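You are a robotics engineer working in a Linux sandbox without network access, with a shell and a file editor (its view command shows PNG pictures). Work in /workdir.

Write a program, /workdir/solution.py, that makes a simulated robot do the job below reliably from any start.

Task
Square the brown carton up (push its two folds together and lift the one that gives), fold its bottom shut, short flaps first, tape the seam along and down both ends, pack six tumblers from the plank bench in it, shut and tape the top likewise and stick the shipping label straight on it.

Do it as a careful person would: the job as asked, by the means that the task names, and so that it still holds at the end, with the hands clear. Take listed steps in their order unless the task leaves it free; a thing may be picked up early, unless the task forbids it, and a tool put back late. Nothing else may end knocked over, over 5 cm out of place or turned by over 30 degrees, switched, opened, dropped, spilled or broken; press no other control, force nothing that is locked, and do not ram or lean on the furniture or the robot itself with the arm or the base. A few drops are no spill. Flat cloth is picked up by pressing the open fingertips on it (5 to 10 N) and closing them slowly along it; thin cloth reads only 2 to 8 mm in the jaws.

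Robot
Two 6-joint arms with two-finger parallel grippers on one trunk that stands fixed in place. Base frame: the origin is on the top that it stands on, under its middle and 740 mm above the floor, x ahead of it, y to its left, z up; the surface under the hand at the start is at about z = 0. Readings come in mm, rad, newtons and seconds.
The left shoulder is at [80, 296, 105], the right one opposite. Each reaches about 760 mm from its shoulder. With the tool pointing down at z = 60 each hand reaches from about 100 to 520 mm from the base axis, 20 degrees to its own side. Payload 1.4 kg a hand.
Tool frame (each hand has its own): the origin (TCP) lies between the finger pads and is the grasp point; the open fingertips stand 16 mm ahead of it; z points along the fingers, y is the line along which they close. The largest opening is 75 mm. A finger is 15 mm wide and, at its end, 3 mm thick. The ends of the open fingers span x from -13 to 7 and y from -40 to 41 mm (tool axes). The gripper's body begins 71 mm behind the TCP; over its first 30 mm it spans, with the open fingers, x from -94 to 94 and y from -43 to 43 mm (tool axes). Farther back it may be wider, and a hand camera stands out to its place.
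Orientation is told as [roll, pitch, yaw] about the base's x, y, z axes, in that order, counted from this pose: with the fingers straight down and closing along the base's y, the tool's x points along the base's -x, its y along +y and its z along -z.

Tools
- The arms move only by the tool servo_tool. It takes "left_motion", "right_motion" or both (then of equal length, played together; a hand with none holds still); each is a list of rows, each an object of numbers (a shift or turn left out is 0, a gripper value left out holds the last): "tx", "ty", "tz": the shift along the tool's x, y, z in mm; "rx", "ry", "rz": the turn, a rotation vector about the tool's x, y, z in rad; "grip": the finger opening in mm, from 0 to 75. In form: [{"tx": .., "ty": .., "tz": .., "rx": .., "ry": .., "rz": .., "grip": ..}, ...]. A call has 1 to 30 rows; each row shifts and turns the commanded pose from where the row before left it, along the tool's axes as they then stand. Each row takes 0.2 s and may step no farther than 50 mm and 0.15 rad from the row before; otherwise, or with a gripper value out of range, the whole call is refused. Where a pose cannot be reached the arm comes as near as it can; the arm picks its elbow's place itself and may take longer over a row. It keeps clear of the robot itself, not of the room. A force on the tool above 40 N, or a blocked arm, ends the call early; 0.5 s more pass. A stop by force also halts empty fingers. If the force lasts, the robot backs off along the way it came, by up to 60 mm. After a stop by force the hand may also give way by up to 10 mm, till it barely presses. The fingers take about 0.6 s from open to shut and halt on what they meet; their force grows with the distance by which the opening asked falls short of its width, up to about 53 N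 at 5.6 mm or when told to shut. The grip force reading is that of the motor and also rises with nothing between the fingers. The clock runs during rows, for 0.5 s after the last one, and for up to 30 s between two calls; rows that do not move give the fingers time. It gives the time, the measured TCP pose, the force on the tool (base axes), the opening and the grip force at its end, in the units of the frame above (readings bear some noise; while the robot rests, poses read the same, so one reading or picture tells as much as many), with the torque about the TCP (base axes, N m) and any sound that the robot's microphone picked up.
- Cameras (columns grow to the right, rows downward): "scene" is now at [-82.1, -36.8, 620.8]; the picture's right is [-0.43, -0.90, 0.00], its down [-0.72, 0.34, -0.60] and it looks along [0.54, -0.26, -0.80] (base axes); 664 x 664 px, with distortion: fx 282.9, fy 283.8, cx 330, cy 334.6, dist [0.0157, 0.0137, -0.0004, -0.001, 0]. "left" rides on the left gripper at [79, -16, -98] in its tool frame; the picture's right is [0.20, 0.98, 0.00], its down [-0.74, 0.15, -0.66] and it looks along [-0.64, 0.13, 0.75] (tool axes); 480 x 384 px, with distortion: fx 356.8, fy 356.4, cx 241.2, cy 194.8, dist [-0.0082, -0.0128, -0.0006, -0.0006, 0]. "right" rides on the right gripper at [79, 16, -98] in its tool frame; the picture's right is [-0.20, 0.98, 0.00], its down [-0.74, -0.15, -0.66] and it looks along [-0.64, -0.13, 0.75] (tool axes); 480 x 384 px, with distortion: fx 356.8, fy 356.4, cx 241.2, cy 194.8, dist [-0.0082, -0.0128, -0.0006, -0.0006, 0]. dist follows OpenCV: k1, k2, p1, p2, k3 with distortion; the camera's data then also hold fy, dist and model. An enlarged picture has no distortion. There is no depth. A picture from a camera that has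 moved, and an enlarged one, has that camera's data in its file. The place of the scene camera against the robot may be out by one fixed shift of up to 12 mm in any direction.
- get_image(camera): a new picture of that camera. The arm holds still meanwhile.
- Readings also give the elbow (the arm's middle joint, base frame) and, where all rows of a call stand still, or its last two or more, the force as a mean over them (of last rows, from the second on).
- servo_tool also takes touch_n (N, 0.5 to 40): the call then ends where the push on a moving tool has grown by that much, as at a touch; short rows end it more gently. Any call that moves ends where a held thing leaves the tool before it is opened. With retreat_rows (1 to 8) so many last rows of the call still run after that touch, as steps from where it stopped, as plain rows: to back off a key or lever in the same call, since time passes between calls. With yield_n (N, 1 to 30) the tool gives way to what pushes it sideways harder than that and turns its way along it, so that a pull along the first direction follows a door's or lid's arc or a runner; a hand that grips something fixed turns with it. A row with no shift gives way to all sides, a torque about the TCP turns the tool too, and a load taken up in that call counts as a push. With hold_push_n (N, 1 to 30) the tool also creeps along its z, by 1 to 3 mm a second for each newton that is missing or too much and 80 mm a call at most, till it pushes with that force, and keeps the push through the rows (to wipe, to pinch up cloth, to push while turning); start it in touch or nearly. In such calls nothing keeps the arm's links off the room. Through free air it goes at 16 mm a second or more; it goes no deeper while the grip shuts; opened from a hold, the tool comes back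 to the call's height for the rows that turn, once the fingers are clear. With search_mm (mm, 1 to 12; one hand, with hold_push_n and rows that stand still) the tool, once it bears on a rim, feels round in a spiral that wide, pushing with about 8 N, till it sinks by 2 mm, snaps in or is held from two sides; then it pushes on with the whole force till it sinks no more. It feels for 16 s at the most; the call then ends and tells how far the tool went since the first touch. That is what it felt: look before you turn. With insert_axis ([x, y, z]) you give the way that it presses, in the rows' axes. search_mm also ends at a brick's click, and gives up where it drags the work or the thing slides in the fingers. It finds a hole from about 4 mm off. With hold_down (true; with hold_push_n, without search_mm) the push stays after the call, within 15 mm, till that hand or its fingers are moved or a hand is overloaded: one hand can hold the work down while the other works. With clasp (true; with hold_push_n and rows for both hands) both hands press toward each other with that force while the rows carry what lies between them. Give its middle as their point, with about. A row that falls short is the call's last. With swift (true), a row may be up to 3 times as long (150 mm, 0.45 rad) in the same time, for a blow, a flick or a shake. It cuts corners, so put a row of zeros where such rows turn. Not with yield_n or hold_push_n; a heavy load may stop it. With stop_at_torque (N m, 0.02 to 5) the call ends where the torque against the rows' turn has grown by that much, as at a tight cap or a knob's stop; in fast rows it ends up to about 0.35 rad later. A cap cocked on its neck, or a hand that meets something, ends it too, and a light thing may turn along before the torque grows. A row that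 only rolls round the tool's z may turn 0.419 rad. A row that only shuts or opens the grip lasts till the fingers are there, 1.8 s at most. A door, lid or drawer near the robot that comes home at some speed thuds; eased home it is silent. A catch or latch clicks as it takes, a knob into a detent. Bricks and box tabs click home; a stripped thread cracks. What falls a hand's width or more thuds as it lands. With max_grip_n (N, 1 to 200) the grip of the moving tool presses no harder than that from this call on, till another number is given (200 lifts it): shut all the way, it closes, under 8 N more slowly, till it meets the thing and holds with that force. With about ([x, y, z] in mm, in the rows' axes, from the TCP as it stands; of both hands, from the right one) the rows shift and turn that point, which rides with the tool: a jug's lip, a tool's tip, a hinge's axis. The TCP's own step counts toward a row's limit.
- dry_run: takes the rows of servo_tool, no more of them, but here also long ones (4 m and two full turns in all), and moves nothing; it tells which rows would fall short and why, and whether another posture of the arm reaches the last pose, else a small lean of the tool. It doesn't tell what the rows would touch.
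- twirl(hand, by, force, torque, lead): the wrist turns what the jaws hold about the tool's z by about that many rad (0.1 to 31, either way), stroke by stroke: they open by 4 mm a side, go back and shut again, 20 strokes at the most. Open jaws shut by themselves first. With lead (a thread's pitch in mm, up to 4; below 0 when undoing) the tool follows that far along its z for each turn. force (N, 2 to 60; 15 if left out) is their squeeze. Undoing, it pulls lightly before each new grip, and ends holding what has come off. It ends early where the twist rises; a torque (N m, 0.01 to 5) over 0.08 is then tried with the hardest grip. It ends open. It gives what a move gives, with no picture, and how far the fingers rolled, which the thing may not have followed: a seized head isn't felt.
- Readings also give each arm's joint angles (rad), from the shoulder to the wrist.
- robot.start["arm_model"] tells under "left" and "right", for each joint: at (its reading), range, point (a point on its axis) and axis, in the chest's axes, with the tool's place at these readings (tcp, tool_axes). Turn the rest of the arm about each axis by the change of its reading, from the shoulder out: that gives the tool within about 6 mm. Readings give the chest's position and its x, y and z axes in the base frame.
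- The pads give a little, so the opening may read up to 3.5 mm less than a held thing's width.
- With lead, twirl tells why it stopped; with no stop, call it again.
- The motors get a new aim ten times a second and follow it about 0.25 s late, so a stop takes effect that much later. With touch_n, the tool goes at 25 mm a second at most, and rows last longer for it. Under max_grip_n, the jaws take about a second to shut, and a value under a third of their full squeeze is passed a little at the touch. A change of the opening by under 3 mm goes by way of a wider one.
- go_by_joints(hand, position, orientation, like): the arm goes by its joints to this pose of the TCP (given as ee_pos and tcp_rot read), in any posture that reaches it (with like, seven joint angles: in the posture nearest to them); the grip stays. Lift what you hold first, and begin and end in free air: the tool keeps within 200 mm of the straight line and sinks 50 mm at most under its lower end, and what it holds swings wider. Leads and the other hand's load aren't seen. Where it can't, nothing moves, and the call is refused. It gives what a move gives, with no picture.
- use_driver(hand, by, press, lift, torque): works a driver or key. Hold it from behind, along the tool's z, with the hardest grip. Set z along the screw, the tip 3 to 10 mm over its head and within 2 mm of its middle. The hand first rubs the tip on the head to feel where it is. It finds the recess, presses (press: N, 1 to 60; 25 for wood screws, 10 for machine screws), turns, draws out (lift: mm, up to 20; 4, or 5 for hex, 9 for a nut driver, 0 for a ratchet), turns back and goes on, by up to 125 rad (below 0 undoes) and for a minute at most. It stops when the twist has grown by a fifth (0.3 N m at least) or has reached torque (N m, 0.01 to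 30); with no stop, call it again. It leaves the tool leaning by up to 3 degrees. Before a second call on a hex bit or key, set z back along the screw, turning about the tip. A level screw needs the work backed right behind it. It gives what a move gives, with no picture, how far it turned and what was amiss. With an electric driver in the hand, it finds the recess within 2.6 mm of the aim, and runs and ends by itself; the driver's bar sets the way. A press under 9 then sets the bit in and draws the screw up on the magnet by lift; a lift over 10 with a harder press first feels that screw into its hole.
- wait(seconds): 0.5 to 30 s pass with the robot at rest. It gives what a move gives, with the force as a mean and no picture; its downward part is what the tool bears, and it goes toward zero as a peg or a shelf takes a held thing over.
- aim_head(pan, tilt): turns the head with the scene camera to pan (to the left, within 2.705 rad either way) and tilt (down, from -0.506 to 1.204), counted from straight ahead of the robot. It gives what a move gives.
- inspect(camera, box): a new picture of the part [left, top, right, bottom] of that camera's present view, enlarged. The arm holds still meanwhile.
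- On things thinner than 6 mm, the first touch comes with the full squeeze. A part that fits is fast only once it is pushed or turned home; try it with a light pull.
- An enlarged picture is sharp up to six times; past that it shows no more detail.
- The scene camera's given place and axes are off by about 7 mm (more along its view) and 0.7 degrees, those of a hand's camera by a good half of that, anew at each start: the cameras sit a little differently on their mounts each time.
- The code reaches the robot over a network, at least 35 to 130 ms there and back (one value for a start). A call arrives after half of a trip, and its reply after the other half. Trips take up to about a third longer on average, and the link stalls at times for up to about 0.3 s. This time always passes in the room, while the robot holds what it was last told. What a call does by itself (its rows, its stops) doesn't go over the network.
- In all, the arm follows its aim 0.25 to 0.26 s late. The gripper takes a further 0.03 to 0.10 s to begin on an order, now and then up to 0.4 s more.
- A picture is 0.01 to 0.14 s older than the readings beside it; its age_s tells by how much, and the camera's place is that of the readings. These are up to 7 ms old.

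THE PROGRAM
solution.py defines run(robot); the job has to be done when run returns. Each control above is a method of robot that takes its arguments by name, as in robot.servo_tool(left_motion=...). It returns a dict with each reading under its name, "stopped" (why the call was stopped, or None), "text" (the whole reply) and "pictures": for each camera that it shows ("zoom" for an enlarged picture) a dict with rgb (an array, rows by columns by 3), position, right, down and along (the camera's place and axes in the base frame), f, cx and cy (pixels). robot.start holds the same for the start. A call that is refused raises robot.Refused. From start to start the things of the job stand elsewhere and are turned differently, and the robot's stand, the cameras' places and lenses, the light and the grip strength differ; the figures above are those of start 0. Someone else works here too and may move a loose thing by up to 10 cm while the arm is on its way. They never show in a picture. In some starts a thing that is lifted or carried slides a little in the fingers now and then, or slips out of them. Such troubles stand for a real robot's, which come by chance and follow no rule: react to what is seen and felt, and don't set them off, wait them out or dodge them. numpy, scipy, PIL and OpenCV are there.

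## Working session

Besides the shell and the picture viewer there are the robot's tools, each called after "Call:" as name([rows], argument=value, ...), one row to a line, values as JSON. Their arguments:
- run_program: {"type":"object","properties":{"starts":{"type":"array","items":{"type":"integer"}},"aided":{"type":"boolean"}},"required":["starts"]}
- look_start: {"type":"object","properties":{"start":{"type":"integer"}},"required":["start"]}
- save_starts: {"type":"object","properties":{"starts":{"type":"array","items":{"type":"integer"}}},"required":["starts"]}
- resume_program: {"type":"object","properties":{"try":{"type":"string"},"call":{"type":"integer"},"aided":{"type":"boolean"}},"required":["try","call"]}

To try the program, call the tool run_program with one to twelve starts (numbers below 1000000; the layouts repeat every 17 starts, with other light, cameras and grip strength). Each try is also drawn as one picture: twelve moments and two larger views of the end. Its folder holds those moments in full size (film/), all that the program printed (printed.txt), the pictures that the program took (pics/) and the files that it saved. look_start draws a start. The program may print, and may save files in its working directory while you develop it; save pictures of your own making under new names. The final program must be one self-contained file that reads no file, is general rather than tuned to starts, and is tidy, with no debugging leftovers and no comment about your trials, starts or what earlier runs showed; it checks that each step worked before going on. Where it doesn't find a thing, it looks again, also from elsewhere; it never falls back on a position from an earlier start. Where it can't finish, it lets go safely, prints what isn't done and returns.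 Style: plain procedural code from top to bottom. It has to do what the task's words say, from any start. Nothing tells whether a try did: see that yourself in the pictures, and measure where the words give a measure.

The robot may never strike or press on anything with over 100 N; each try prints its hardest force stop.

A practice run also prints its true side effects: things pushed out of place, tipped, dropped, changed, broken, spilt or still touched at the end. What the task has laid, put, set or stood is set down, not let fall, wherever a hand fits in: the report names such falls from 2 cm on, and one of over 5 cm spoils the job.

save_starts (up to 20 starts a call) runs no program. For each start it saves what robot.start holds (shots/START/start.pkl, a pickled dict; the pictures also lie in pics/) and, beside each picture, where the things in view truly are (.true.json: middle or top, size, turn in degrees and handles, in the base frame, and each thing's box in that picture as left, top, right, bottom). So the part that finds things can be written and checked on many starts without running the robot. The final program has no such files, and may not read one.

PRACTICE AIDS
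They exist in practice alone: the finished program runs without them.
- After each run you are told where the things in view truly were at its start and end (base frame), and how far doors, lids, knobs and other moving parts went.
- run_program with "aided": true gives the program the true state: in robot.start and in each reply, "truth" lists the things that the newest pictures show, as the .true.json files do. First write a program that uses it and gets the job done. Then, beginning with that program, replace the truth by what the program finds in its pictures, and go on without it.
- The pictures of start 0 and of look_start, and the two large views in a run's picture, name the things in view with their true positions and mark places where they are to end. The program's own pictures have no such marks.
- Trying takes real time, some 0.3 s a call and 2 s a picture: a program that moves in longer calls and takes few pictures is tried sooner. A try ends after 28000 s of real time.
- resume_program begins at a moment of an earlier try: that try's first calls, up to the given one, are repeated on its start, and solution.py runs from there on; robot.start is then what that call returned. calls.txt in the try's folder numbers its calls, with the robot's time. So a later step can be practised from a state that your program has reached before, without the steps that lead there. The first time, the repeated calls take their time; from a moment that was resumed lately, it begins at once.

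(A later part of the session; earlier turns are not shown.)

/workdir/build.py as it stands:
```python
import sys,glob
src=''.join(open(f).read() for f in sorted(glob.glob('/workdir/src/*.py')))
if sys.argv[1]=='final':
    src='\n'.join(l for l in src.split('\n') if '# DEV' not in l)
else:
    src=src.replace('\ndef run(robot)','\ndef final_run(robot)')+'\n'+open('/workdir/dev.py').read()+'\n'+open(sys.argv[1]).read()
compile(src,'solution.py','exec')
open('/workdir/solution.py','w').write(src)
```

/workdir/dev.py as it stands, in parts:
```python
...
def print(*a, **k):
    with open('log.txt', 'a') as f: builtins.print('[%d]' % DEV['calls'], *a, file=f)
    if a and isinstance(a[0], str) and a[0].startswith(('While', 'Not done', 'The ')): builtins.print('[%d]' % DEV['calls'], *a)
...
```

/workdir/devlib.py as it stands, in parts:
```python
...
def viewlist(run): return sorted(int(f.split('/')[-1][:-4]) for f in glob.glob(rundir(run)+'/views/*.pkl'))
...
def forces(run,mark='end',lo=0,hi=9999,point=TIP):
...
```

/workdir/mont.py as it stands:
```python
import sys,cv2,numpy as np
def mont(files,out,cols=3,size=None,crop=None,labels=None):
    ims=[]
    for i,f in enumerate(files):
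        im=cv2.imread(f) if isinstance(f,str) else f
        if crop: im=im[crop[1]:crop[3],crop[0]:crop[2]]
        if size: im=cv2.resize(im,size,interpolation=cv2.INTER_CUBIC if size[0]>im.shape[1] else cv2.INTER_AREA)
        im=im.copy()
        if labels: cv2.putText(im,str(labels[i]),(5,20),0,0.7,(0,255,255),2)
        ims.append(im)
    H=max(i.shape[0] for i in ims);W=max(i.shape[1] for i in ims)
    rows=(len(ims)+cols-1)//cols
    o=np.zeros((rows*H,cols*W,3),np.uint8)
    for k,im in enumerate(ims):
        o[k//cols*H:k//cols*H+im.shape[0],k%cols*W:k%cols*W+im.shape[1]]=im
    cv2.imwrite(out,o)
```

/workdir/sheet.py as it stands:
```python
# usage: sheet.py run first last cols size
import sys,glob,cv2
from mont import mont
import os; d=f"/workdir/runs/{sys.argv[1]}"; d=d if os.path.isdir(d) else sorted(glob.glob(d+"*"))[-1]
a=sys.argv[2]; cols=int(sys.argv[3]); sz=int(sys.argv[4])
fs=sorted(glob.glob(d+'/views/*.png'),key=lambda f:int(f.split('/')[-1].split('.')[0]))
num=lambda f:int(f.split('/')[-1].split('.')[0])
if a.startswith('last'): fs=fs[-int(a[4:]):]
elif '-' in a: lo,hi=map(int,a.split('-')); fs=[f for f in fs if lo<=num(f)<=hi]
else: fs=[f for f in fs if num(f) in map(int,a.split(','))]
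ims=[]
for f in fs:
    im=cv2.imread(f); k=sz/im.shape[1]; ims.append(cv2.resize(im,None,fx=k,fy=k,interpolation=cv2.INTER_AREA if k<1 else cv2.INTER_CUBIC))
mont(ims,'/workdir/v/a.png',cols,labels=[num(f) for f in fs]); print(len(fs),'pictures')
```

```bash
cd /workdir; python3 build.py final; for r in 203 206; do echo == $r; grep -v "fallen \[\|hidden\|MARK\| flap [0-9]" runs/109_start$r/log.txt | awk -F'[][]' -v r=$r '(r==203&&$2>=625)||(r==206&&$2>=425&&$2<=690)' | cut -c1-190; done; grep -h "pinch" runs/109_*/log.txt
```

```text
== 203
[625]    carton [191. -35.] 9.8 [0.78 0.79 2.5 ]
[625]        C=([177,38,47.0],10,90) Ft=1 I=([189,-32,8.0],10,None) Kt=11 Lt=-1 Rt=0
[628] take right [395.  41.] [-1.7  4.1  0. ] -0.87
[629] take right [395.  41.] [-1.7  4.1  0. ] -0.87
[633] confirm 0.79 0.8 1
[634]    STOP []
[634] While packing the tumblers: a move ended early: emulated: the held thing left the tool
[634]  ['pack', 'pack_next', 'pack_tumbler', 'travel', 'play']
[641]    carton [192. -35.] 10.3 [0.77 0.81 2.5 ]
[641]        C=([177,38,47.0],10,90) Ft=1 I=([189,-32,8.0],10,None) Kt=11 Rt=0
[650] tumblers [[448.0, 78.0]] []
[650] relocate left 0 [380. -20.]
[653] take left [448.  78.] [-1.6 -1.9  0. ] -0.84
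[664] take right [380. -20.] [1.5 2.  0. ] -0.84
[668] confirm 0.8 0.79 1
[670]    packed right [ -2. -39.  55.] 1 46.3
[675]    carton [192. -35.] 10.2 [0.75 0.81 2.5 ]
[675]        C=([177,38,47.0],10,90) Ft=1 I=([189,-32,8.0],10,None) Kt=9 Lt=-1 Rt=0
[675]    tight way right 4 -10 [59, -10]
[677] confirm 0.8 0.79 0
[705]    STOP ['stopped in row 4 (right hand): the force on the tool passed its limit at 40 N (the readings are from after the stop); the commanded pose is now the me']
[705] While folding the short top flaps: a move ended early: stopped in row 4 (right hand): the force on the tool passed its limit at 40 N (the readings are from after the stop); the command
[705]  ['fold_top_short_flaps', 'crease_top_short_flaps', 'steer', 'move', 'play']
[714]    carton [210.  -9.] 2.6 [0.79 0.82 2.5 ]
[714]        C=([203,66,47.0],3,90) Ft=1 I=([207,-6,8.0],3,None) Kt=9 Rt=1
[716] carry 36 7 lift 8 margin 14
[718] confirm 0.8 0.8 0
[722]    carton [188. -41.] 9.5 [0.7  0.78 2.5 ]
[722]        C=([172,32,47.0],10,90) Fb=90 Ft=1 I=([184,-38,8.0],10,None) K=93 Kb=90 Kt=9 Lt=2 Rt=1
[722]    tight way right 2 -7 [20, -7]
[724] confirm 0.77 0.77 4
[759]    carton [264. -18.] 11.1 [0.69 0.7  0.78 0.  ]
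[759]        C=([248,54,47.0],11,90) Ft=1 I=([261,-16,8.0],11,None) Kt=9 L=87 Lt=2 R=87 Rb=90 Rt=2
[759] flaps [8, 2, 0, 0]
[759] While folding the short top flaps: a short top flap has not stayed down
[759]  ['fold_top_short_flaps']
[766]    tight way right 3 4 [2, 59]
[768]    carton [250. -22.] 12.6 [0.76 0.81 0.  ]
[768]        C=([233,50,47.0],12,90) Ft=1 I=([248,-20,8.0],12,None) Kt=9 Lt=1 Rt=1
[770] carry 61 3 lift 8 margin 14
[772] confirm 0.8 0.73 2
[776]    carton [190. -40.] 9.8 [0.71 0.77 2.5 ]
[776]        C=([174,34,47.0],10,90) Fb=90 Ft=1 I=([186,-37,8.0],10,None) K=93 Kb=90 Kt=9 Lt=1 Rt=1
[776]    tight way right 3 -7 [21, -7]
[778] confirm 0.77 0.74 3
[806]    STOP ['stopped in row 5 (right hand): the force on the tool passed its limit at 41 N (the readings are from after the stop); the commanded pose is now the me']
[806] While folding the short top flaps: a move ended early: stopped in row 5 (right hand): the force on the tool passed its limit at 41 N (the readings are from after the stop); the command
[806]  ['fold_top_short_flaps', 'crease_top_short_flaps', 'steer', 'move', 'play']
== 206
[428]    shoved [-43.  42.  39.]
[431]    carton [183. -47.] 9.2 [0.85 0.86 2.5 ]
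[431]        C=([173,24,47.0],9,90) Ft=1 I=([184,-47,8.0],9,None) Kt=1 Lt=-1 Rt=0
[434] take right [ 382. -279.] [-1.7  1.4  0. ] -0.83
[438] confirm 0.86 0.85 2
[439]    HEARD thud
[439]    STOP ['stopped in row 12 (right hand): the held thing left the tool; the commanded pose is now the measured one']
[439] While packing the tumblers: a move ended early: stopped in row 12 (right hand): the held thing left the tool; the commanded pose is now the measured one
[439]  ['pack', 'pack_next', 'pack_tumbler', 'travel', 'play']
[447]    carton [183. -47.] 9.3 [0.84 0.86 2.5 ]
[447]        C=([173,24,47.0],9,90) Ft=1 I=([184,-47,8.0],9,None) Kt=1 Lt=-1 Rt=0
[516]    STOP ['stopped in row 12 (left hand): the arm was blocked; the commanded pose is now the measured one']
[516] While packing the tumblers: a move ended early: stopped in row 12 (left hand): the arm was blocked; the commanded pose is now the measured one
[522]    carton [184. -46.] 9.0 [0.84 0.86 2.5 ]
[522]        C=([173,24,47.0],9,90) I=([184,-47,8.0],9,None) Kt=1 Lt=-1 Rt=0
[553]    STOP ['stopped in row 12 (left hand): the arm was blocked; the commanded pose is now the measured one']
[553] While packing the tumblers: a move ended early: stopped in row 12 (left hand): the arm was blocked; the commanded pose is now the measured one
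[559]    carton [178. -51.] 10.2 [0.82 0.86 2.5 ]
[559]        C=([165,20,47.0],10,90) I=([178,-51,8.0],10,None) Kt=1 Lt=-1 Rt=0
[682] While packing the tumblers: tumblers not found
[682]  ['pack', 'gather_tumblers', 'see_tumblers', 'search']
[761] pinch None [array([-0.1,  0. ,  0. ]), array([ 1.6, -0.2,  8.1])]
[720] pinch None [array([0., 0., 0.]), array([0.3, 0. , 0.4])]
[580] pinch None [array([ 1.1, -1. ,  3.5]), array([0., 0., 0.])]
[581] pinch None [array([0., 0., 0.]), array([1.2, 0. , 1.5])]
[647] pinch None [array([0., 0., 0.]), array([-1.4,  0.1, -0.1])]
[693] pinch None [array([0. , 0. , 0.1]), array([0.4, 0.3, 6.8])]
[626] pinch None [array([0., 0., 0.]), array([ 0.2, -0.5,  1.6])]
```

```bash
cd /workdir && cat src/j_flaps.py
```

```text
# ---------------------------------------------------------------- flaps

def fold_flap_pair(frame, half, hinge, leans, yaw, opening, furthest):
    """Both hands at once fold the two upper flaps that stand half from the middle along the frame's y, and hold them
    for a while. The fingers' lean from upright goes from the first value to the second as the flaps come level."""
    def at(hand, angle, push=0.0, off=0.0):
        inward, a = -SIDE[hand] * Y, np.radians(angle)
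        along, normal = np.cos(a) * Z + np.sin(a) * inward, np.cos(a) * inward - np.sin(a) * Z
        R = leaning((yaw - np.pi / 2) * SIDE[hand], np.radians(np.interp(angle, (0, 90), leans)))
        tip = hinge * Z - half * inward + 53 * along - (2 + off) * normal
        return pushing(hand, frame @ fingers_at(tip, R), push * frame[:3, :3] @ normal)

    def go(*stations):
        move(step=10, **{h: [at(h, *station) for station in stations] for h in SIDE})
        print('   fold', stations[-1], *(tip_in(frame, h).round() for h in SIDE))  # DEV

    travel({h: opening for h in SIDE}, **{h: raised(h, at(h, 0, 0, 25), 40) for h in SIDE})
    confirm_carton()
    go((0, 0, 20), (0, 0, 5), (15, 1.5), (30, 3), (45, 4))
    go(*((angle, 4) for angle in np.linspace(60, furthest, 6)), (furthest, 7))
    pause(4)
    go(*((angle,) for angle in np.linspace(furthest - 15, furthest - 75, 5)))
    move(**{h: raised(h, shifted(aim(h), 35 * SIDE[h] * frame[:3, 1]), 40) for h in SIDE})
    park('left', 'right')


def at_top_end(hand, carton, inward, z):
    """The fingertips at the hand's own end of the upright carton, measured from that short flap's hinge."""
    if hand == 'left':
        return carton @ fingers_at((102 - inward, 33, 91 + z), leaning(-np.pi / 2, 0.35))
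    return carton @ fingers_at((inward - 102, 12, 91 + z), leaning(1.05, 0.9) @ rz(-1.0))


def crease_top_short_flaps(hands):
    """Each of these hands in turn folds its flap down onto the tumblers, while the other backs the carton's far end."""
    carton = STATE['carton']
    travel({h: 0 for h in SIDE}, **{h: raised(h, at_top_end(h, carton, -22, 46), 50) for h in SIDE})
    confirm_carton()
    move(step=15, **{h: at_top_end(h, carton, -22, 46) for h in SIDE})
    for hand in hands:
        stop, inward = OTHER[hand], -SIDE[hand] * carton[:3, 0]
        move(step=15, **{stop: at_top_end(stop, carton, -20, -12)})
        steer(stop, at_top_end(stop, carton, -3, -12), -1.5 * inward)
        lead = 0 * Z
        for depth, z in ((12, 48), (24, 48), (42, 40)):
            lead = steer(hand, at_top_end(hand, carton, depth, z), 4 * inward, lead)
            carton = carton @ pose((tip_in(carton, stop)[0] - 106 * SIDE[stop], 0, 0))
        steer(hand, at_top_end(hand, carton, 48, 15), inward - 3 * Z)
        bear_down(hand, at_top_end(hand, carton, 42, -14), 6)
        move(step=15, **{stop: [at_top_end(stop, carton, -20, -12), at_top_end(stop, carton, -22, 46)]})
        pause(6)
        snap()  # DEV
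        move(step=15, **{hand: [at_top_end(hand, carton, 40, 46), at_top_end(hand, carton, -22, 46)]})
    return carton


def hold_top_short_flaps():
    """Leaves one open finger of the left hand on each short flap."""
    carton = STATE['carton']

    def holder(x, z):
        return at_top_end('left', carton, 102 - x, z)

    travel({h: 0 for h in SIDE}, **{h: at_top_end(h, carton, -22, 46) for h in SIDE})
    move(grips={'left': 75}, left=holder(20, 55), right=at_top_end('right', carton, 38, 46))
    steer('right', at_top_end('right', carton, 38, -8), -3 * Z, within=3, rounds=3)
    lead = steer('left', holder(15, 8), -2 * Z, within=3)
    snap()  # DEV
    lead = steer('left', holder(0, -3), -2 * Z, lead, within=2, rounds=4)
    move(step=15, right=[at_top_end('right', carton, 34, 15), at_top_end('right', carton, -22, 46)])
    lead = steer('left', holder(0, -4), -4 * Z, lead, within=2.5)
    move(left=shifted(pushing('left', holder(0, -4), -4 * Z - 2.5 * carton[:3, 1]), lead))
    snap()  # DEV


def long_flap_poses(hand, carton, other):
    """Poses for the closed fingers on a long flap: beside it, along its fold, and off it again."""
    spots = ((-25, 90), (-25, 60), (-10, 60), (18, 56), (38, 46), (43, 20), (42, 2), (35, 40), (10, 75))
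    side = SIDE[hand]
    turns = (rz(yaw * side) @ leaning(-side * np.pi / 2, lean) @ rz(-side * roll)
             for lean in (1.05, 0.85, 1.2) for yaw in (0.4, 0, 0.7) for roll in (1.5, 1.0, 0))
    poses = roomiest(hand, ([carton @ fingers_at((0, side * (72 - inward), 95 + z), R) for inward, z in spots[:5]]
                            for R in turns), ignore=['carton'], other=other)[1]
    return [fingers_at(apply(carton, (0, side * (72 - inward), 95 + z)), poses[0][:3, :3]) for inward, z in spots]


def fold_top_long_flaps(holding):
    """The right long flap goes first and takes the short ones over, if the left hand is holding them."""
    carton, poses = STATE['carton'], {}
    for hand in ('right', 'left'):
        inward = -SIDE[hand] * carton[:3, 1]
        way = poses[hand] = long_flap_poses(hand, carton, arm_at(OTHER[hand]))
        travel({hand: 0}, **{hand: way[0]})
        move(step=15, **{hand: way[1:3]})
        lead = steer(hand, way[3], 4.5 * inward - 2 * Z)
        snap()  # DEV
        steer(hand, way[4], 3 * inward - 3 * Z, lead)
        snap()  # DEV
        if hand == 'right' and holding:
            move(step=15, left=[shifted(where('left'), 25 * Z), raised('left', shifted(where('left'), 12 * inward), 125)])
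            snap()  # DEV
        steer(hand, way[5], inward - 4 * Z)
        bear_down(hand, way[6], 10)
        snap()  # DEV
    pause(6)
    move(step=15, **{h: poses[h][7:] for h in SIDE})
    snap()  # DEV
```

```bash
cd /workdir && python3 - <<'E'
from devlib import *
forces('109_start203','trouble4',676,706)
print([c for c in viewlist('109_start203') if 440<c<810])
E
grep -v "fallen \[\|hidden\|MARK\| flap [0-9]" runs/109_start203/log.txt | awk -F'[][]' '$2>=430&&$2<=625' | grep "Kt=\|While\|stand up\|tight\|relocate\|packed" | cut -c1-150;  python3 sheet.py 109_start203 675,677,706,714,724,807 3 520
```

```text
676 l tip [309.  19. 186.] F [-0.2  0.1  0.5] | r tip [ 66. -48. 188.] F [ 1.5  3.5 -2.6]
678 l tip [308.  21. 135.] F [-0.1  0.   0.8] | r tip [ 65. -46. 139.] F [ 1.2  2.7 -2.2]
679 l tip [308.  21. 135.] F [-0.1 -0.   0.8] | r tip [ 68. -45.  82.] F [ 2.2  4.6 -3.9]
680 l tip [308.  21. 135.] F [-0.1 -0.   0.9] | r tip [ 89. -44.  81.] F [ 2.   3.4 -2.5]
681 l tip [281.  20. 141.] F [-4.6 -2.1 -1. ] | r tip [ 86. -43.  79.] F [ 2.3  2.4 -1.4]
682 l tip [282.  15. 141.] F [-6.  -2.7 -1.4] | r tip [ 85. -43.  79.] F [ 2.8  2.4 -1.2]
683 l tip [278.   8. 146.] F [-8.6 -3.  -3.1] | r tip [ 81. -43.  77.] F [ 3.9  2.7 -1. ]
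684 l tip [276.   9. 143.] F [-9.8 -3.1 -3.7] | r tip [ 77. -42.  76.] F [ 4.8  3.  -1. ]
685 l tip [272.   6. 141.] F [-13.   -4.1  -5.8] | r tip [ 70. -41.  75.] F [ 6.4  3.9 -1.7]
686 l tip [273.   3. 138.] F [-12.2  -4.7  -8.3] | r tip [ 69. -40.  76.] F [ 7.   4.3 -2. ]
687 l tip [275.   3. 137.] F [ -8.   -4.3 -12. ] | r tip [ 69. -40.  76.] F [ 6.9  4.2 -1.9]
688 l tip [276.   2. 137.] F [ -8.6  -7.9 -19.1] | r tip [ 69. -40.  76.] F [ 7.   4.3 -2. ]
689 l tip [287.  -3. 123.] F [ -4.5  -5.2 -18.7] | r tip [ 69. -40.  76.] F [ 7.   4.3 -2. ]
690 l tip [287.  -2. 125.] F [ -9.7  -3.8 -15. ] | r tip [ 69. -40.  76.] F [ 7.   4.2 -2. ]
691 l tip [288.  -2. 125.] F [-10.5  -2.6 -14. ] | r tip [ 69. -40.  76.] F [ 6.9  4.2 -1.9]
692 l tip [279.  -6. 125.] F [ -8.6  -2.6 -15.2] | r tip [ 53. -49. 134.] F [-0.5 -1.1  1.2]
694 l tip [290.  18. 137.] F [-0.  -0.1 -0.3] | r tip [ 52. -49. 135.] F [-0.3 -0.7  0.8]
695 l tip [290.  18.  84.] F [ 0.6 -1.  -2.5] | r tip [ 52. -49. 135.] F [-0.3 -0.7  0.8]
696 l tip [281.  13.  86.] F [-2.  -0.9 -2.6] | r tip [ 52. -49. 135.] F [-0.3 -0.6  0.7]
697 l tip [284.  12.  87.] F [-2.8 -1.9 -5.4] | r tip [ 52. -49. 135.] F [-0.2 -0.4  0.6]
698 l tip [285.  13.  87.] F [-3.1 -2.1 -5.4] | r tip [ 68. -42. 136.] F [10.   6.3 -3. ]
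699 l tip [287.  13.  87.] F [-3.5 -2.2 -5.4] | r tip [ 68. -38. 136.] F [13.7  6.4 -2.8]
700 l tip [304.  16.  89.] F [-6.3 -2.8 -4.5] | r tip [ 81. -35. 136.] F [17.2  6.1 -2.8]
701 l tip [304.  16.  89.] F [-6.3 -2.8 -4.5] | r tip [ 82. -36. 136.] F [16.5  3.1 -0.5]
702 l tip [328.  26.  92.] F [-10.4  -4.6  -3.4] | r tip [104. -35. 133.] F [20.4  8.8 -5.9]
703 l tip [328.  26.  92.] F [-10.4  -4.6  -3.4] | r tip [104. -35. 133.] F [21.1 12.4 -8.6]
704 l tip [341.  32.  93.] F [-13.3  -5.5  -2. ] | r tip [104.  -7. 133.] F [ 20.5  22.4 -20.2]
705 l tip [353.  32.  97.] F [-16.3  -6.   -1.5] | r tip [ 92.   3. 137.] F [ 24.4  21.7 -20.7]
[447, 450, 454, 464, 467, 471, 478, 479, 480, 481, 482, 483, 484, 485, 486, 487, 488, 489, 490, 491, 492, 493, 495, 498, 501, 504, 507, 510, 513, 516, 517, 518, 519, 520, 521, 522, 523, 524, 525, 526, 527, 528, 530, 533, 536, 539, 542, 545, 548, 551, 556, 558, 559, 560, 561, 562, 563, 564, 565, 566, 567, 568, 569, 570, 572, 575, 578, 581, 584, 587, 591, 602, 603, 605, 610, 614, 618, 625, 628, 629, 633, 635, 641, 642, 643, 644, 645, 646, 647, 648, 649, 650, 653, 664, 668, 675, 677, 706, 714, 715, 716, 718, 722, 724, 759, 760, 768, 769, 770, 772, 776, 778, 807]
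[430]        C=([176,34,47.0],10,90) Ft=1 I=([188,-37,8.0],10,None) Kt=1 Lt=1 Rt=0
[439]    packed right [-45. -40.  61.] 2 46.9
[447]        C=([175,34,48.0],9,90) Ft=1 I=([187,-37,8.0],9,None) Kt=1 Rt=0
[456]    packed left [-44.  36.  59.] 0 45.7
[464]        C=([174,33,48.0],9,90) Ft=1 I=([186,-38,8.0],9,None) Kt=1 Rt=0
[470] While packing the tumblers: a move ended early: stopped in row 5 (right hand): the held thing left the tool; the commanded pose is now the measu
[478]        C=([174,33,48.0],9,90) Ft=1 I=([186,-38,8.0],9,None) Kt=1 Rt=0
[549]    tight way right 4 6 [59, 6]
[556]        C=([182,-91,47.0],8,90) Fb=90 Ft=2 I=([192,-162,8.0],8,None) K=93 Kt=8 Lt=-2 R=87 Rt=0
[556]    tight way left 1 9 [7, 57]
[556]    tight way right -4 13 [19, 13]
[570]    tight way right -3 14 [13, 15]
[572]    tight way right -4 13 [15, 13]
[579]    tight way right -3 14 [13, 17]
[581]    tight way right -2 13 [17, 13]
[582]    tight way right -4 14 [13, 15]
[584]    tight way right -4 13 [15, 13]
[585]    tight way right -3 14 [13, 15]
[587]    tight way right -2 13 [15, 13]
[592] stand up left 3 5 [[-0.8, 0.0, -0.6], [42.0, 0.0, 6.0]]
[603]    tight way right -2 6 [13, 6]
[610]        C=([177,38,47.0],10,90) Fb=90 Ft=1 I=([189,-32,8.0],10,None) K=93 Kb=90 Kt=12 Lt=-1 Rt=0
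[620]    packed left [ 1. 39. 56.] 0 47.7
[625]        C=([177,38,47.0],10,90) Ft=1 I=([189,-32,8.0],10,None) Kt=11 Lt=-1 Rt=0
6 pictures
```

View /workdir/v/a.png

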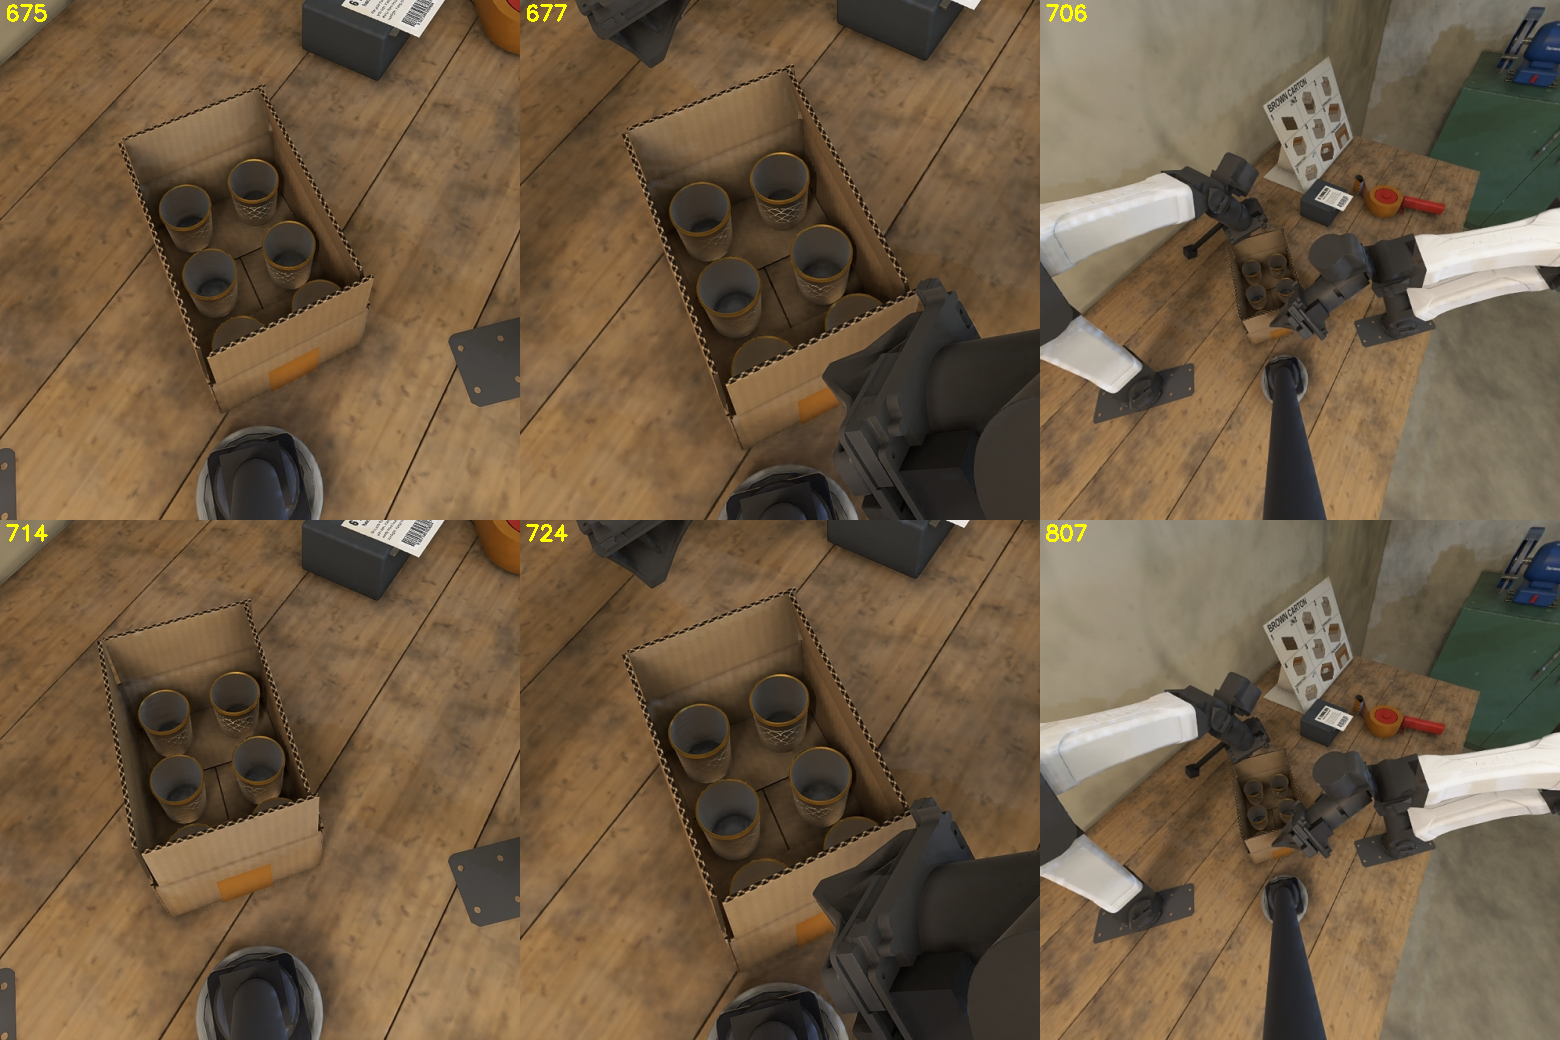

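```bash
cd /workdir; ls; wc -l src/*.py solution.py; cat src/z_job.py
```

```text
__pycache__
b
build.py
calib0.py
calib1.py
cam.py
dd
dev.py
dev_old.py
devlib.py
dry.py
dry_old.py
e.py
e_full.py
e_gun.py
e_pinch.py
e_stress.py
keep
kin.py
layouts.pkl
lint.py
mc
mcfall.py
mcgun.py
mcmove.py
mont.py
mot.py
o
pickcal.py
pics
plan.py
psheet.py
runs
sheet.py
shots
solution.py
src
src_old
start0
sub.py
t.py
t1.py
t2.py
t3.py
t4.py
t5.py
v
woods.pkl
   166 src/a_kin.py
   255 src/b_move.py
   179 src/b_room.py
   110 src/c_cam.py
    90 src/d_cal.py
   394 src/e_see.py
    85 src/e_see2.py
   260 src/f_look.py
   173 src/g_shift.py
   307 src/h_tumbler.py
   161 src/i_turn.py
   109 src/j_flaps.py
   437 src/k_tape.py
   171 src/l_label.py
   298 src/z_job.py
  3130 solution.py
  6325 total


# ---------------------------------------------------------------- the job, step by step
# Each step starts from what it sees, so that it can be taken up again after a mishap.

def make_room():
    """Moves the tumblers and, if it must be, the label feeder out of the way of the carton and the hands."""
    gather_tumblers()
    label, berth = STATE['label'], feeder_berth()
    zones = WORK_ZONE + gun_lane()
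    if berth is not label:
        zones += [solid(T, (-50, 110), (-190, 190), (-75, 100)) for T in frames_along([label, berth], 40)]
    note_label(berth)
    zones += [solid(T, (-180, 180), (-125, 125), (0, 100)) for T in flat_route()]
    note_label(label)
    cleared = clear_tumblers(zones)
    if cleared and berth is not label:
        slide_feeder(berth, confirm_label)
        see_label()
    gather_tumblers()
    if not (cleared and clear_tumblers(zones)):
        raise Trouble('a tumbler cannot be moved out of the way')


def fetch_carton():
    for tried in range(6):
        distance, angle = apart(STATE['carton'], SQUARING_SITE)
        if distance < 14 and angle < 0.08 + 0.02 * tried:
            return
        spots = [(x, y, 13) for y in (0, 30, -30) for x in (-60, 0, -100, 60)]
        margin, way = drag_poses(flat_route(), spots)
        print('drag', round(distance), round(np.degrees(angle)), 'margin', margin)  # DEV
        if margin < 0:
            break
        drag(way)
        note_carton(SQUARING_SITE, FLAT)
        park('right')
        see_carton()
    raise Trouble('the flat carton cannot be brought between the arms')


def square_up():
    if STATE['shape'] is FLAT:
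        fetch_carton()
        flat = STATE['carton']
        square_carton()
        note_carton(flat @ place(-70, 0, 0), TUBE)
        park('right')
        if see_carton((STATE['carton'], TUBE), (flat, FLAT)) is FLAT:
            raise Trouble('the carton has not opened')


def tip_over(before, after, site, turn, half):
    """Rolls the carton from one shape into the next, unless it has that already."""
    if STATE['shape'] is before:
        bring_carton(site, 14)
        start = STATE['carton']
        goal = pose(site[:3, 3], start[:3, :3])
        roll_over(start @ place(0, 0, turn), half, goal)
        if see_carton((goal, after), (start, before)) is before:
            raise Trouble('the carton has not turned over')


def stand_bottom_up():
    tip_over(TUBE, STANDING, STANDING_SITE, 90, 104)


def fold_bottom_short_flaps():
    bring_carton(STANDING_SITE, 14)
    fold_flap_pair(STATE['carton'] @ place(0, 0, 90), 102, 158, (52, 30), 0, 20, 138)
    see_carton((STATE['carton'], HALF_FOLDED), (STATE['carton'], STANDING))
    if min(see_flaps(0, 1)) < 66:
        raise Trouble('a short bottom flap has not stayed down')


def fold_bottom_long_flaps():
    if apart(STATE['carton'], SITE)[1] > 0.6:
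        turn_by_flap(SITE)
        see_carton()
    bring_carton(SITE)
    fold_flap_pair(STATE['carton'], 72, 162, (57, 57), 0.45, 0, 90)
    see_carton((STATE['carton'], BOTTOM_FOLDED), (STATE['carton'], HALF_FOLDED))
    if min(see_flaps(2, 3)) < 35:
        raise Trouble('a long bottom flap has not stayed down')


def tape_shut(shut, depth, fold_again):
    if STATE['shape'] is not shut and min(see_flaps(2, 3)) < 46:
        fold_again()
    bring_carton(SITE)
    loose = STATE['shape']
    take_gun()
    whole = tape_seam(shut, depth)
    park('left')
    put_gun_down()
    park('right')
    if see_carton((STATE['carton'], shut), (STATE['carton'], loose)) is not shut or not tape_shows() or not whole:
        raise Trouble('the tape does not run unbroken along the seam and down both ends')


def tape_bottom():
    tape_shut(BOTTOM_TAPED, 52, fold_bottom_long_flaps)


def turn_upright():
    tip_over(BOTTOM_TAPED, ON_END, SITE, 0, 74)
    tip_over(ON_END, UPRIGHT, SITE, 0, 74)
    bring_carton(SITE)
    park('left', 'right')


def pack():
    if hand := STATE.pop('lost over carton', None):
        tumblers_on_bench(turn_head(0))
        if STATE['one is lost']:  # it is not on the bench, so it has fallen in
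            path = well_path(hand, 0, ROW_Y * SIDE[hand], WELL[::-1])
            travel({hand: 10}, **{hand: path[0]})
            move(step=20, **{hand: path})
            close_up_row(hand)
    gather_tumblers()
    bring_carton(SITE, 14)
    for _ in range(20):
        if len(STATE['packed']) == 6:
            return
        pack_next()
    raise Trouble('not all tumblers are packed')


def fold_top_short_flaps():
    bring_carton(SITE)
    angles = (0, 0) if STATE['shape'] is UPRIGHT else see_flaps(0, 1)
    carton = crease_top_short_flaps([h for h, angle in zip(('left', 'right'), angles) if angle < 52])
    see_carton((carton, TOP_CREASED), (carton, UPRIGHT))
    if min(see_flaps(0, 1)) < 52:
        raise Trouble('a short top flap has not stayed down')


def fold_top():
    bring_carton(SITE, 14)
    uncovered = max(see_flaps(2, 3)) < 35
    if uncovered:
        hold_top_short_flaps()
    fold_top_long_flaps(uncovered)
    note_carton(STATE['carton'], TOP_FOLDED)
    park('left', 'right')
    see_carton((STATE['carton'], TOP_FOLDED), (STATE['carton'], TOP_CREASED))
    if min(see_flaps(2, 3)) < 38:
        raise Trouble('a long top flap has not stayed down')


def tape_top():
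    tape_shut(TOP_TAPED, 41, fold_top)


def return_gun():
    """Slides the gun back to where it lay, rather a little short of it than beyond."""
    def back(leeway):
        distance = max(np.linalg.norm(apply(STATE['gun'], p) - apply(home, p)) for p in (0 * X, ROLL))
        print('gun from home', distance, np.degrees(apart(STATE['gun'], home)[1]))  # DEV
        return distance < 35 * leeway and apart(STATE['gun'], home)[1] < 0.35 * leeway

    home = STATE['homes']['gun']
    see_gun()
    for _ in range(7):
        if back(1) or not drag_gun(shifted(home, -15 * rz(bearing(home[:3, 3]))[:, 0])):
            break
    if not back(1.4):
        print('The tape gun lies a little short of its old place.')


def fetch_label():
    """Takes the label from the feeder, with the carton set where it can be laid."""
    see_label()
    for _ in range(3):
        margin, site, spot, pick, way = label_plan()
        if site is STATE['carton']:
            break
        bring_carton(site)
    if margin < 0 or site is not STATE['carton']:
        raise Trouble('the hands have no room to bring the label to the carton')
    STATE['label spot'], STATE['label way'] = spot, (site, *way)
    pick_label(pick, *way[:2])


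def stick_label():
    label = label_on_carton() if 'label spot' in STATE else None
    if label is None:
        if 'label spot' not in STATE or label_in(turn_head(0)) is not None:
            fetch_label()
        site, hand, grip, *poses = STATE['label way']
        lay_label(hand, grip, *([STATE['carton'] @ inverse(site) @ T for T in way] for way in poses))
        label = label_on_carton()
    if label is not None:
        smooth_label(label)
        label = label_on_carton()
    if label is None:
        raise Trouble('the label does not lie on the carton')
    if abs(np.sin(yaw_of(inverse(STATE['carton']) @ label))) > 0.14:
        print('The label is not quite straight.')


def return_feeder():
    label, home = STATE['label'], STATE['homes']['label']
    distance = apart(label, home)[0]
    if distance > 38:
        goal = between(label, home, 1 - 20 / distance)
        outline = apply(goal, FEEDER_OUTLINE[:-4])
        here, options = STATE['carton'], []
        for site in [here] + LABEL_SITES:
            carrying = np.inf if site is here else carrying_room(site)
            note_carton(site, TOP_TAPED)
            options.append((min(carrying, solid_distance(outline, STATE['solids']['carton']).min() - 5, feeder_clasp(goal)[0], 5), site))
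            note_carton(here, TOP_TAPED)
        bring_carton(max(options, key=lambda option: option[0])[1], 14)
        slide_feeder(goal, lambda: None)


def withdraw():
    """Sets down what the hands hold and takes them clear."""
    stopped = STATE['reading'].get('stopped')
    for hand in SIDE:
        name = STATE['holding'].get(hand, (None,))[0]
        x, y, z = tip_in(STATE['carton'], hand, 0 * Z) if STATE.get('shape') is UPRIGHT else [np.inf] * 3
        if name and name != 'label' and (gap(hand) < 10 or 'left the tool' in str(stopped)):
            let_go(hand, 56)
            STATE['gun dropped' if name == 'gun' else 'one is lost'] = True
            if abs(x) < 135 and abs(y) < 105:
                STATE['lost over carton'] = hand if STATE['packed'].count(hand) < 3 else OTHER[hand]
        if name is None and gap(hand) < 10:
            set_grip(hand, 20)
        STATE['command'][hand] = read_pose(hand)
        STATE['astray'].add(hand)
        if abs(x) < 100 and abs(y) < 70 and z < 200:
            move(step=15, **{hand: well_path(hand, x, y, [height for height in WELL if height > z])})
        elif np.abs(true_joints(hand, aim(hand)) - PARKED).max() > 0.2:
            move(step=15, **{hand: max((raised(hand, aim(hand), up) for up in (60, 30, 0)), key=lambda T: reach_margin(hand, T) > 0)})
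        realign(hand)
    for hand, (name, spot, _) in list(STATE['holding'].items()):
        if OTHER[hand] not in STATE['holding']:
            park(OTHER[hand])
        if name == 'gun':
            put_gun_down()
        elif name != 'label':
            put_tumbler(hand, spot)
    park('left', 'right')


def look_again():
    """After a mishap: where the carton and the loose things are now."""
    if 'homes' in STATE:
        if STATE['shape'] is FLAT:
            note_carton(search('carton', flat_carton_in), FLAT)
        else:
            see_carton()
        if 'label spot' not in STATE:
            see_label()
        if STATE.get('gun dropped'):
            recover_gun()


STEPS = [(calibrate, 'calibrating the arms'), (survey, 'finding the things'), (make_room, 'making room'),
         (square_up, 'squaring the carton up'), (stand_bottom_up, 'standing it bottom up'),
         (fold_bottom_short_flaps, 'folding the short bottom flaps'), (fold_bottom_long_flaps, 'folding the long bottom flaps'),
         (tape_bottom, 'taping the bottom'), (turn_upright, 'turning the carton upright'), (pack, 'packing the tumblers'),
         (fold_top_short_flaps, 'folding the short top flaps'), (fold_top, 'folding the long top flaps'),
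         (tape_top, 'taping the top'), (return_gun, 'putting the tape gun back'), (stick_label, 'sticking the label on'),
         (return_feeder, 'putting the label feeder back')]


def see_through(step, words):
    """Does a step, and takes it up again a few times where it goes wrong. Tells whether it got done."""
    for tried in range(9):
        try:
            if tried:
                withdraw()
                look_again()
            step()
            return True
        except (Trouble, STATE['robot'].Refused) as trouble:
            print('While %s: %s' % (words, trouble))
            DEV_TROUBLE(step, tried)  # DEV
    return False


def run(robot):
    begin(robot)
    undone = []
    for k, (step, words) in enumerate(STEPS):
        if not see_through(step, words):
            try:
                withdraw()
            except (Trouble, robot.Refused) as trouble:
                print('The hands are not clear: %s' % trouble)
            undone.append(words)
            if step not in (return_gun, stick_label):
                undone += [words for _, words in STEPS[k + 1:]]
                break
    print('Not done: %s.' % ', '.join(undone) if undone else 'The carton is packed, taped and labelled.')
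```

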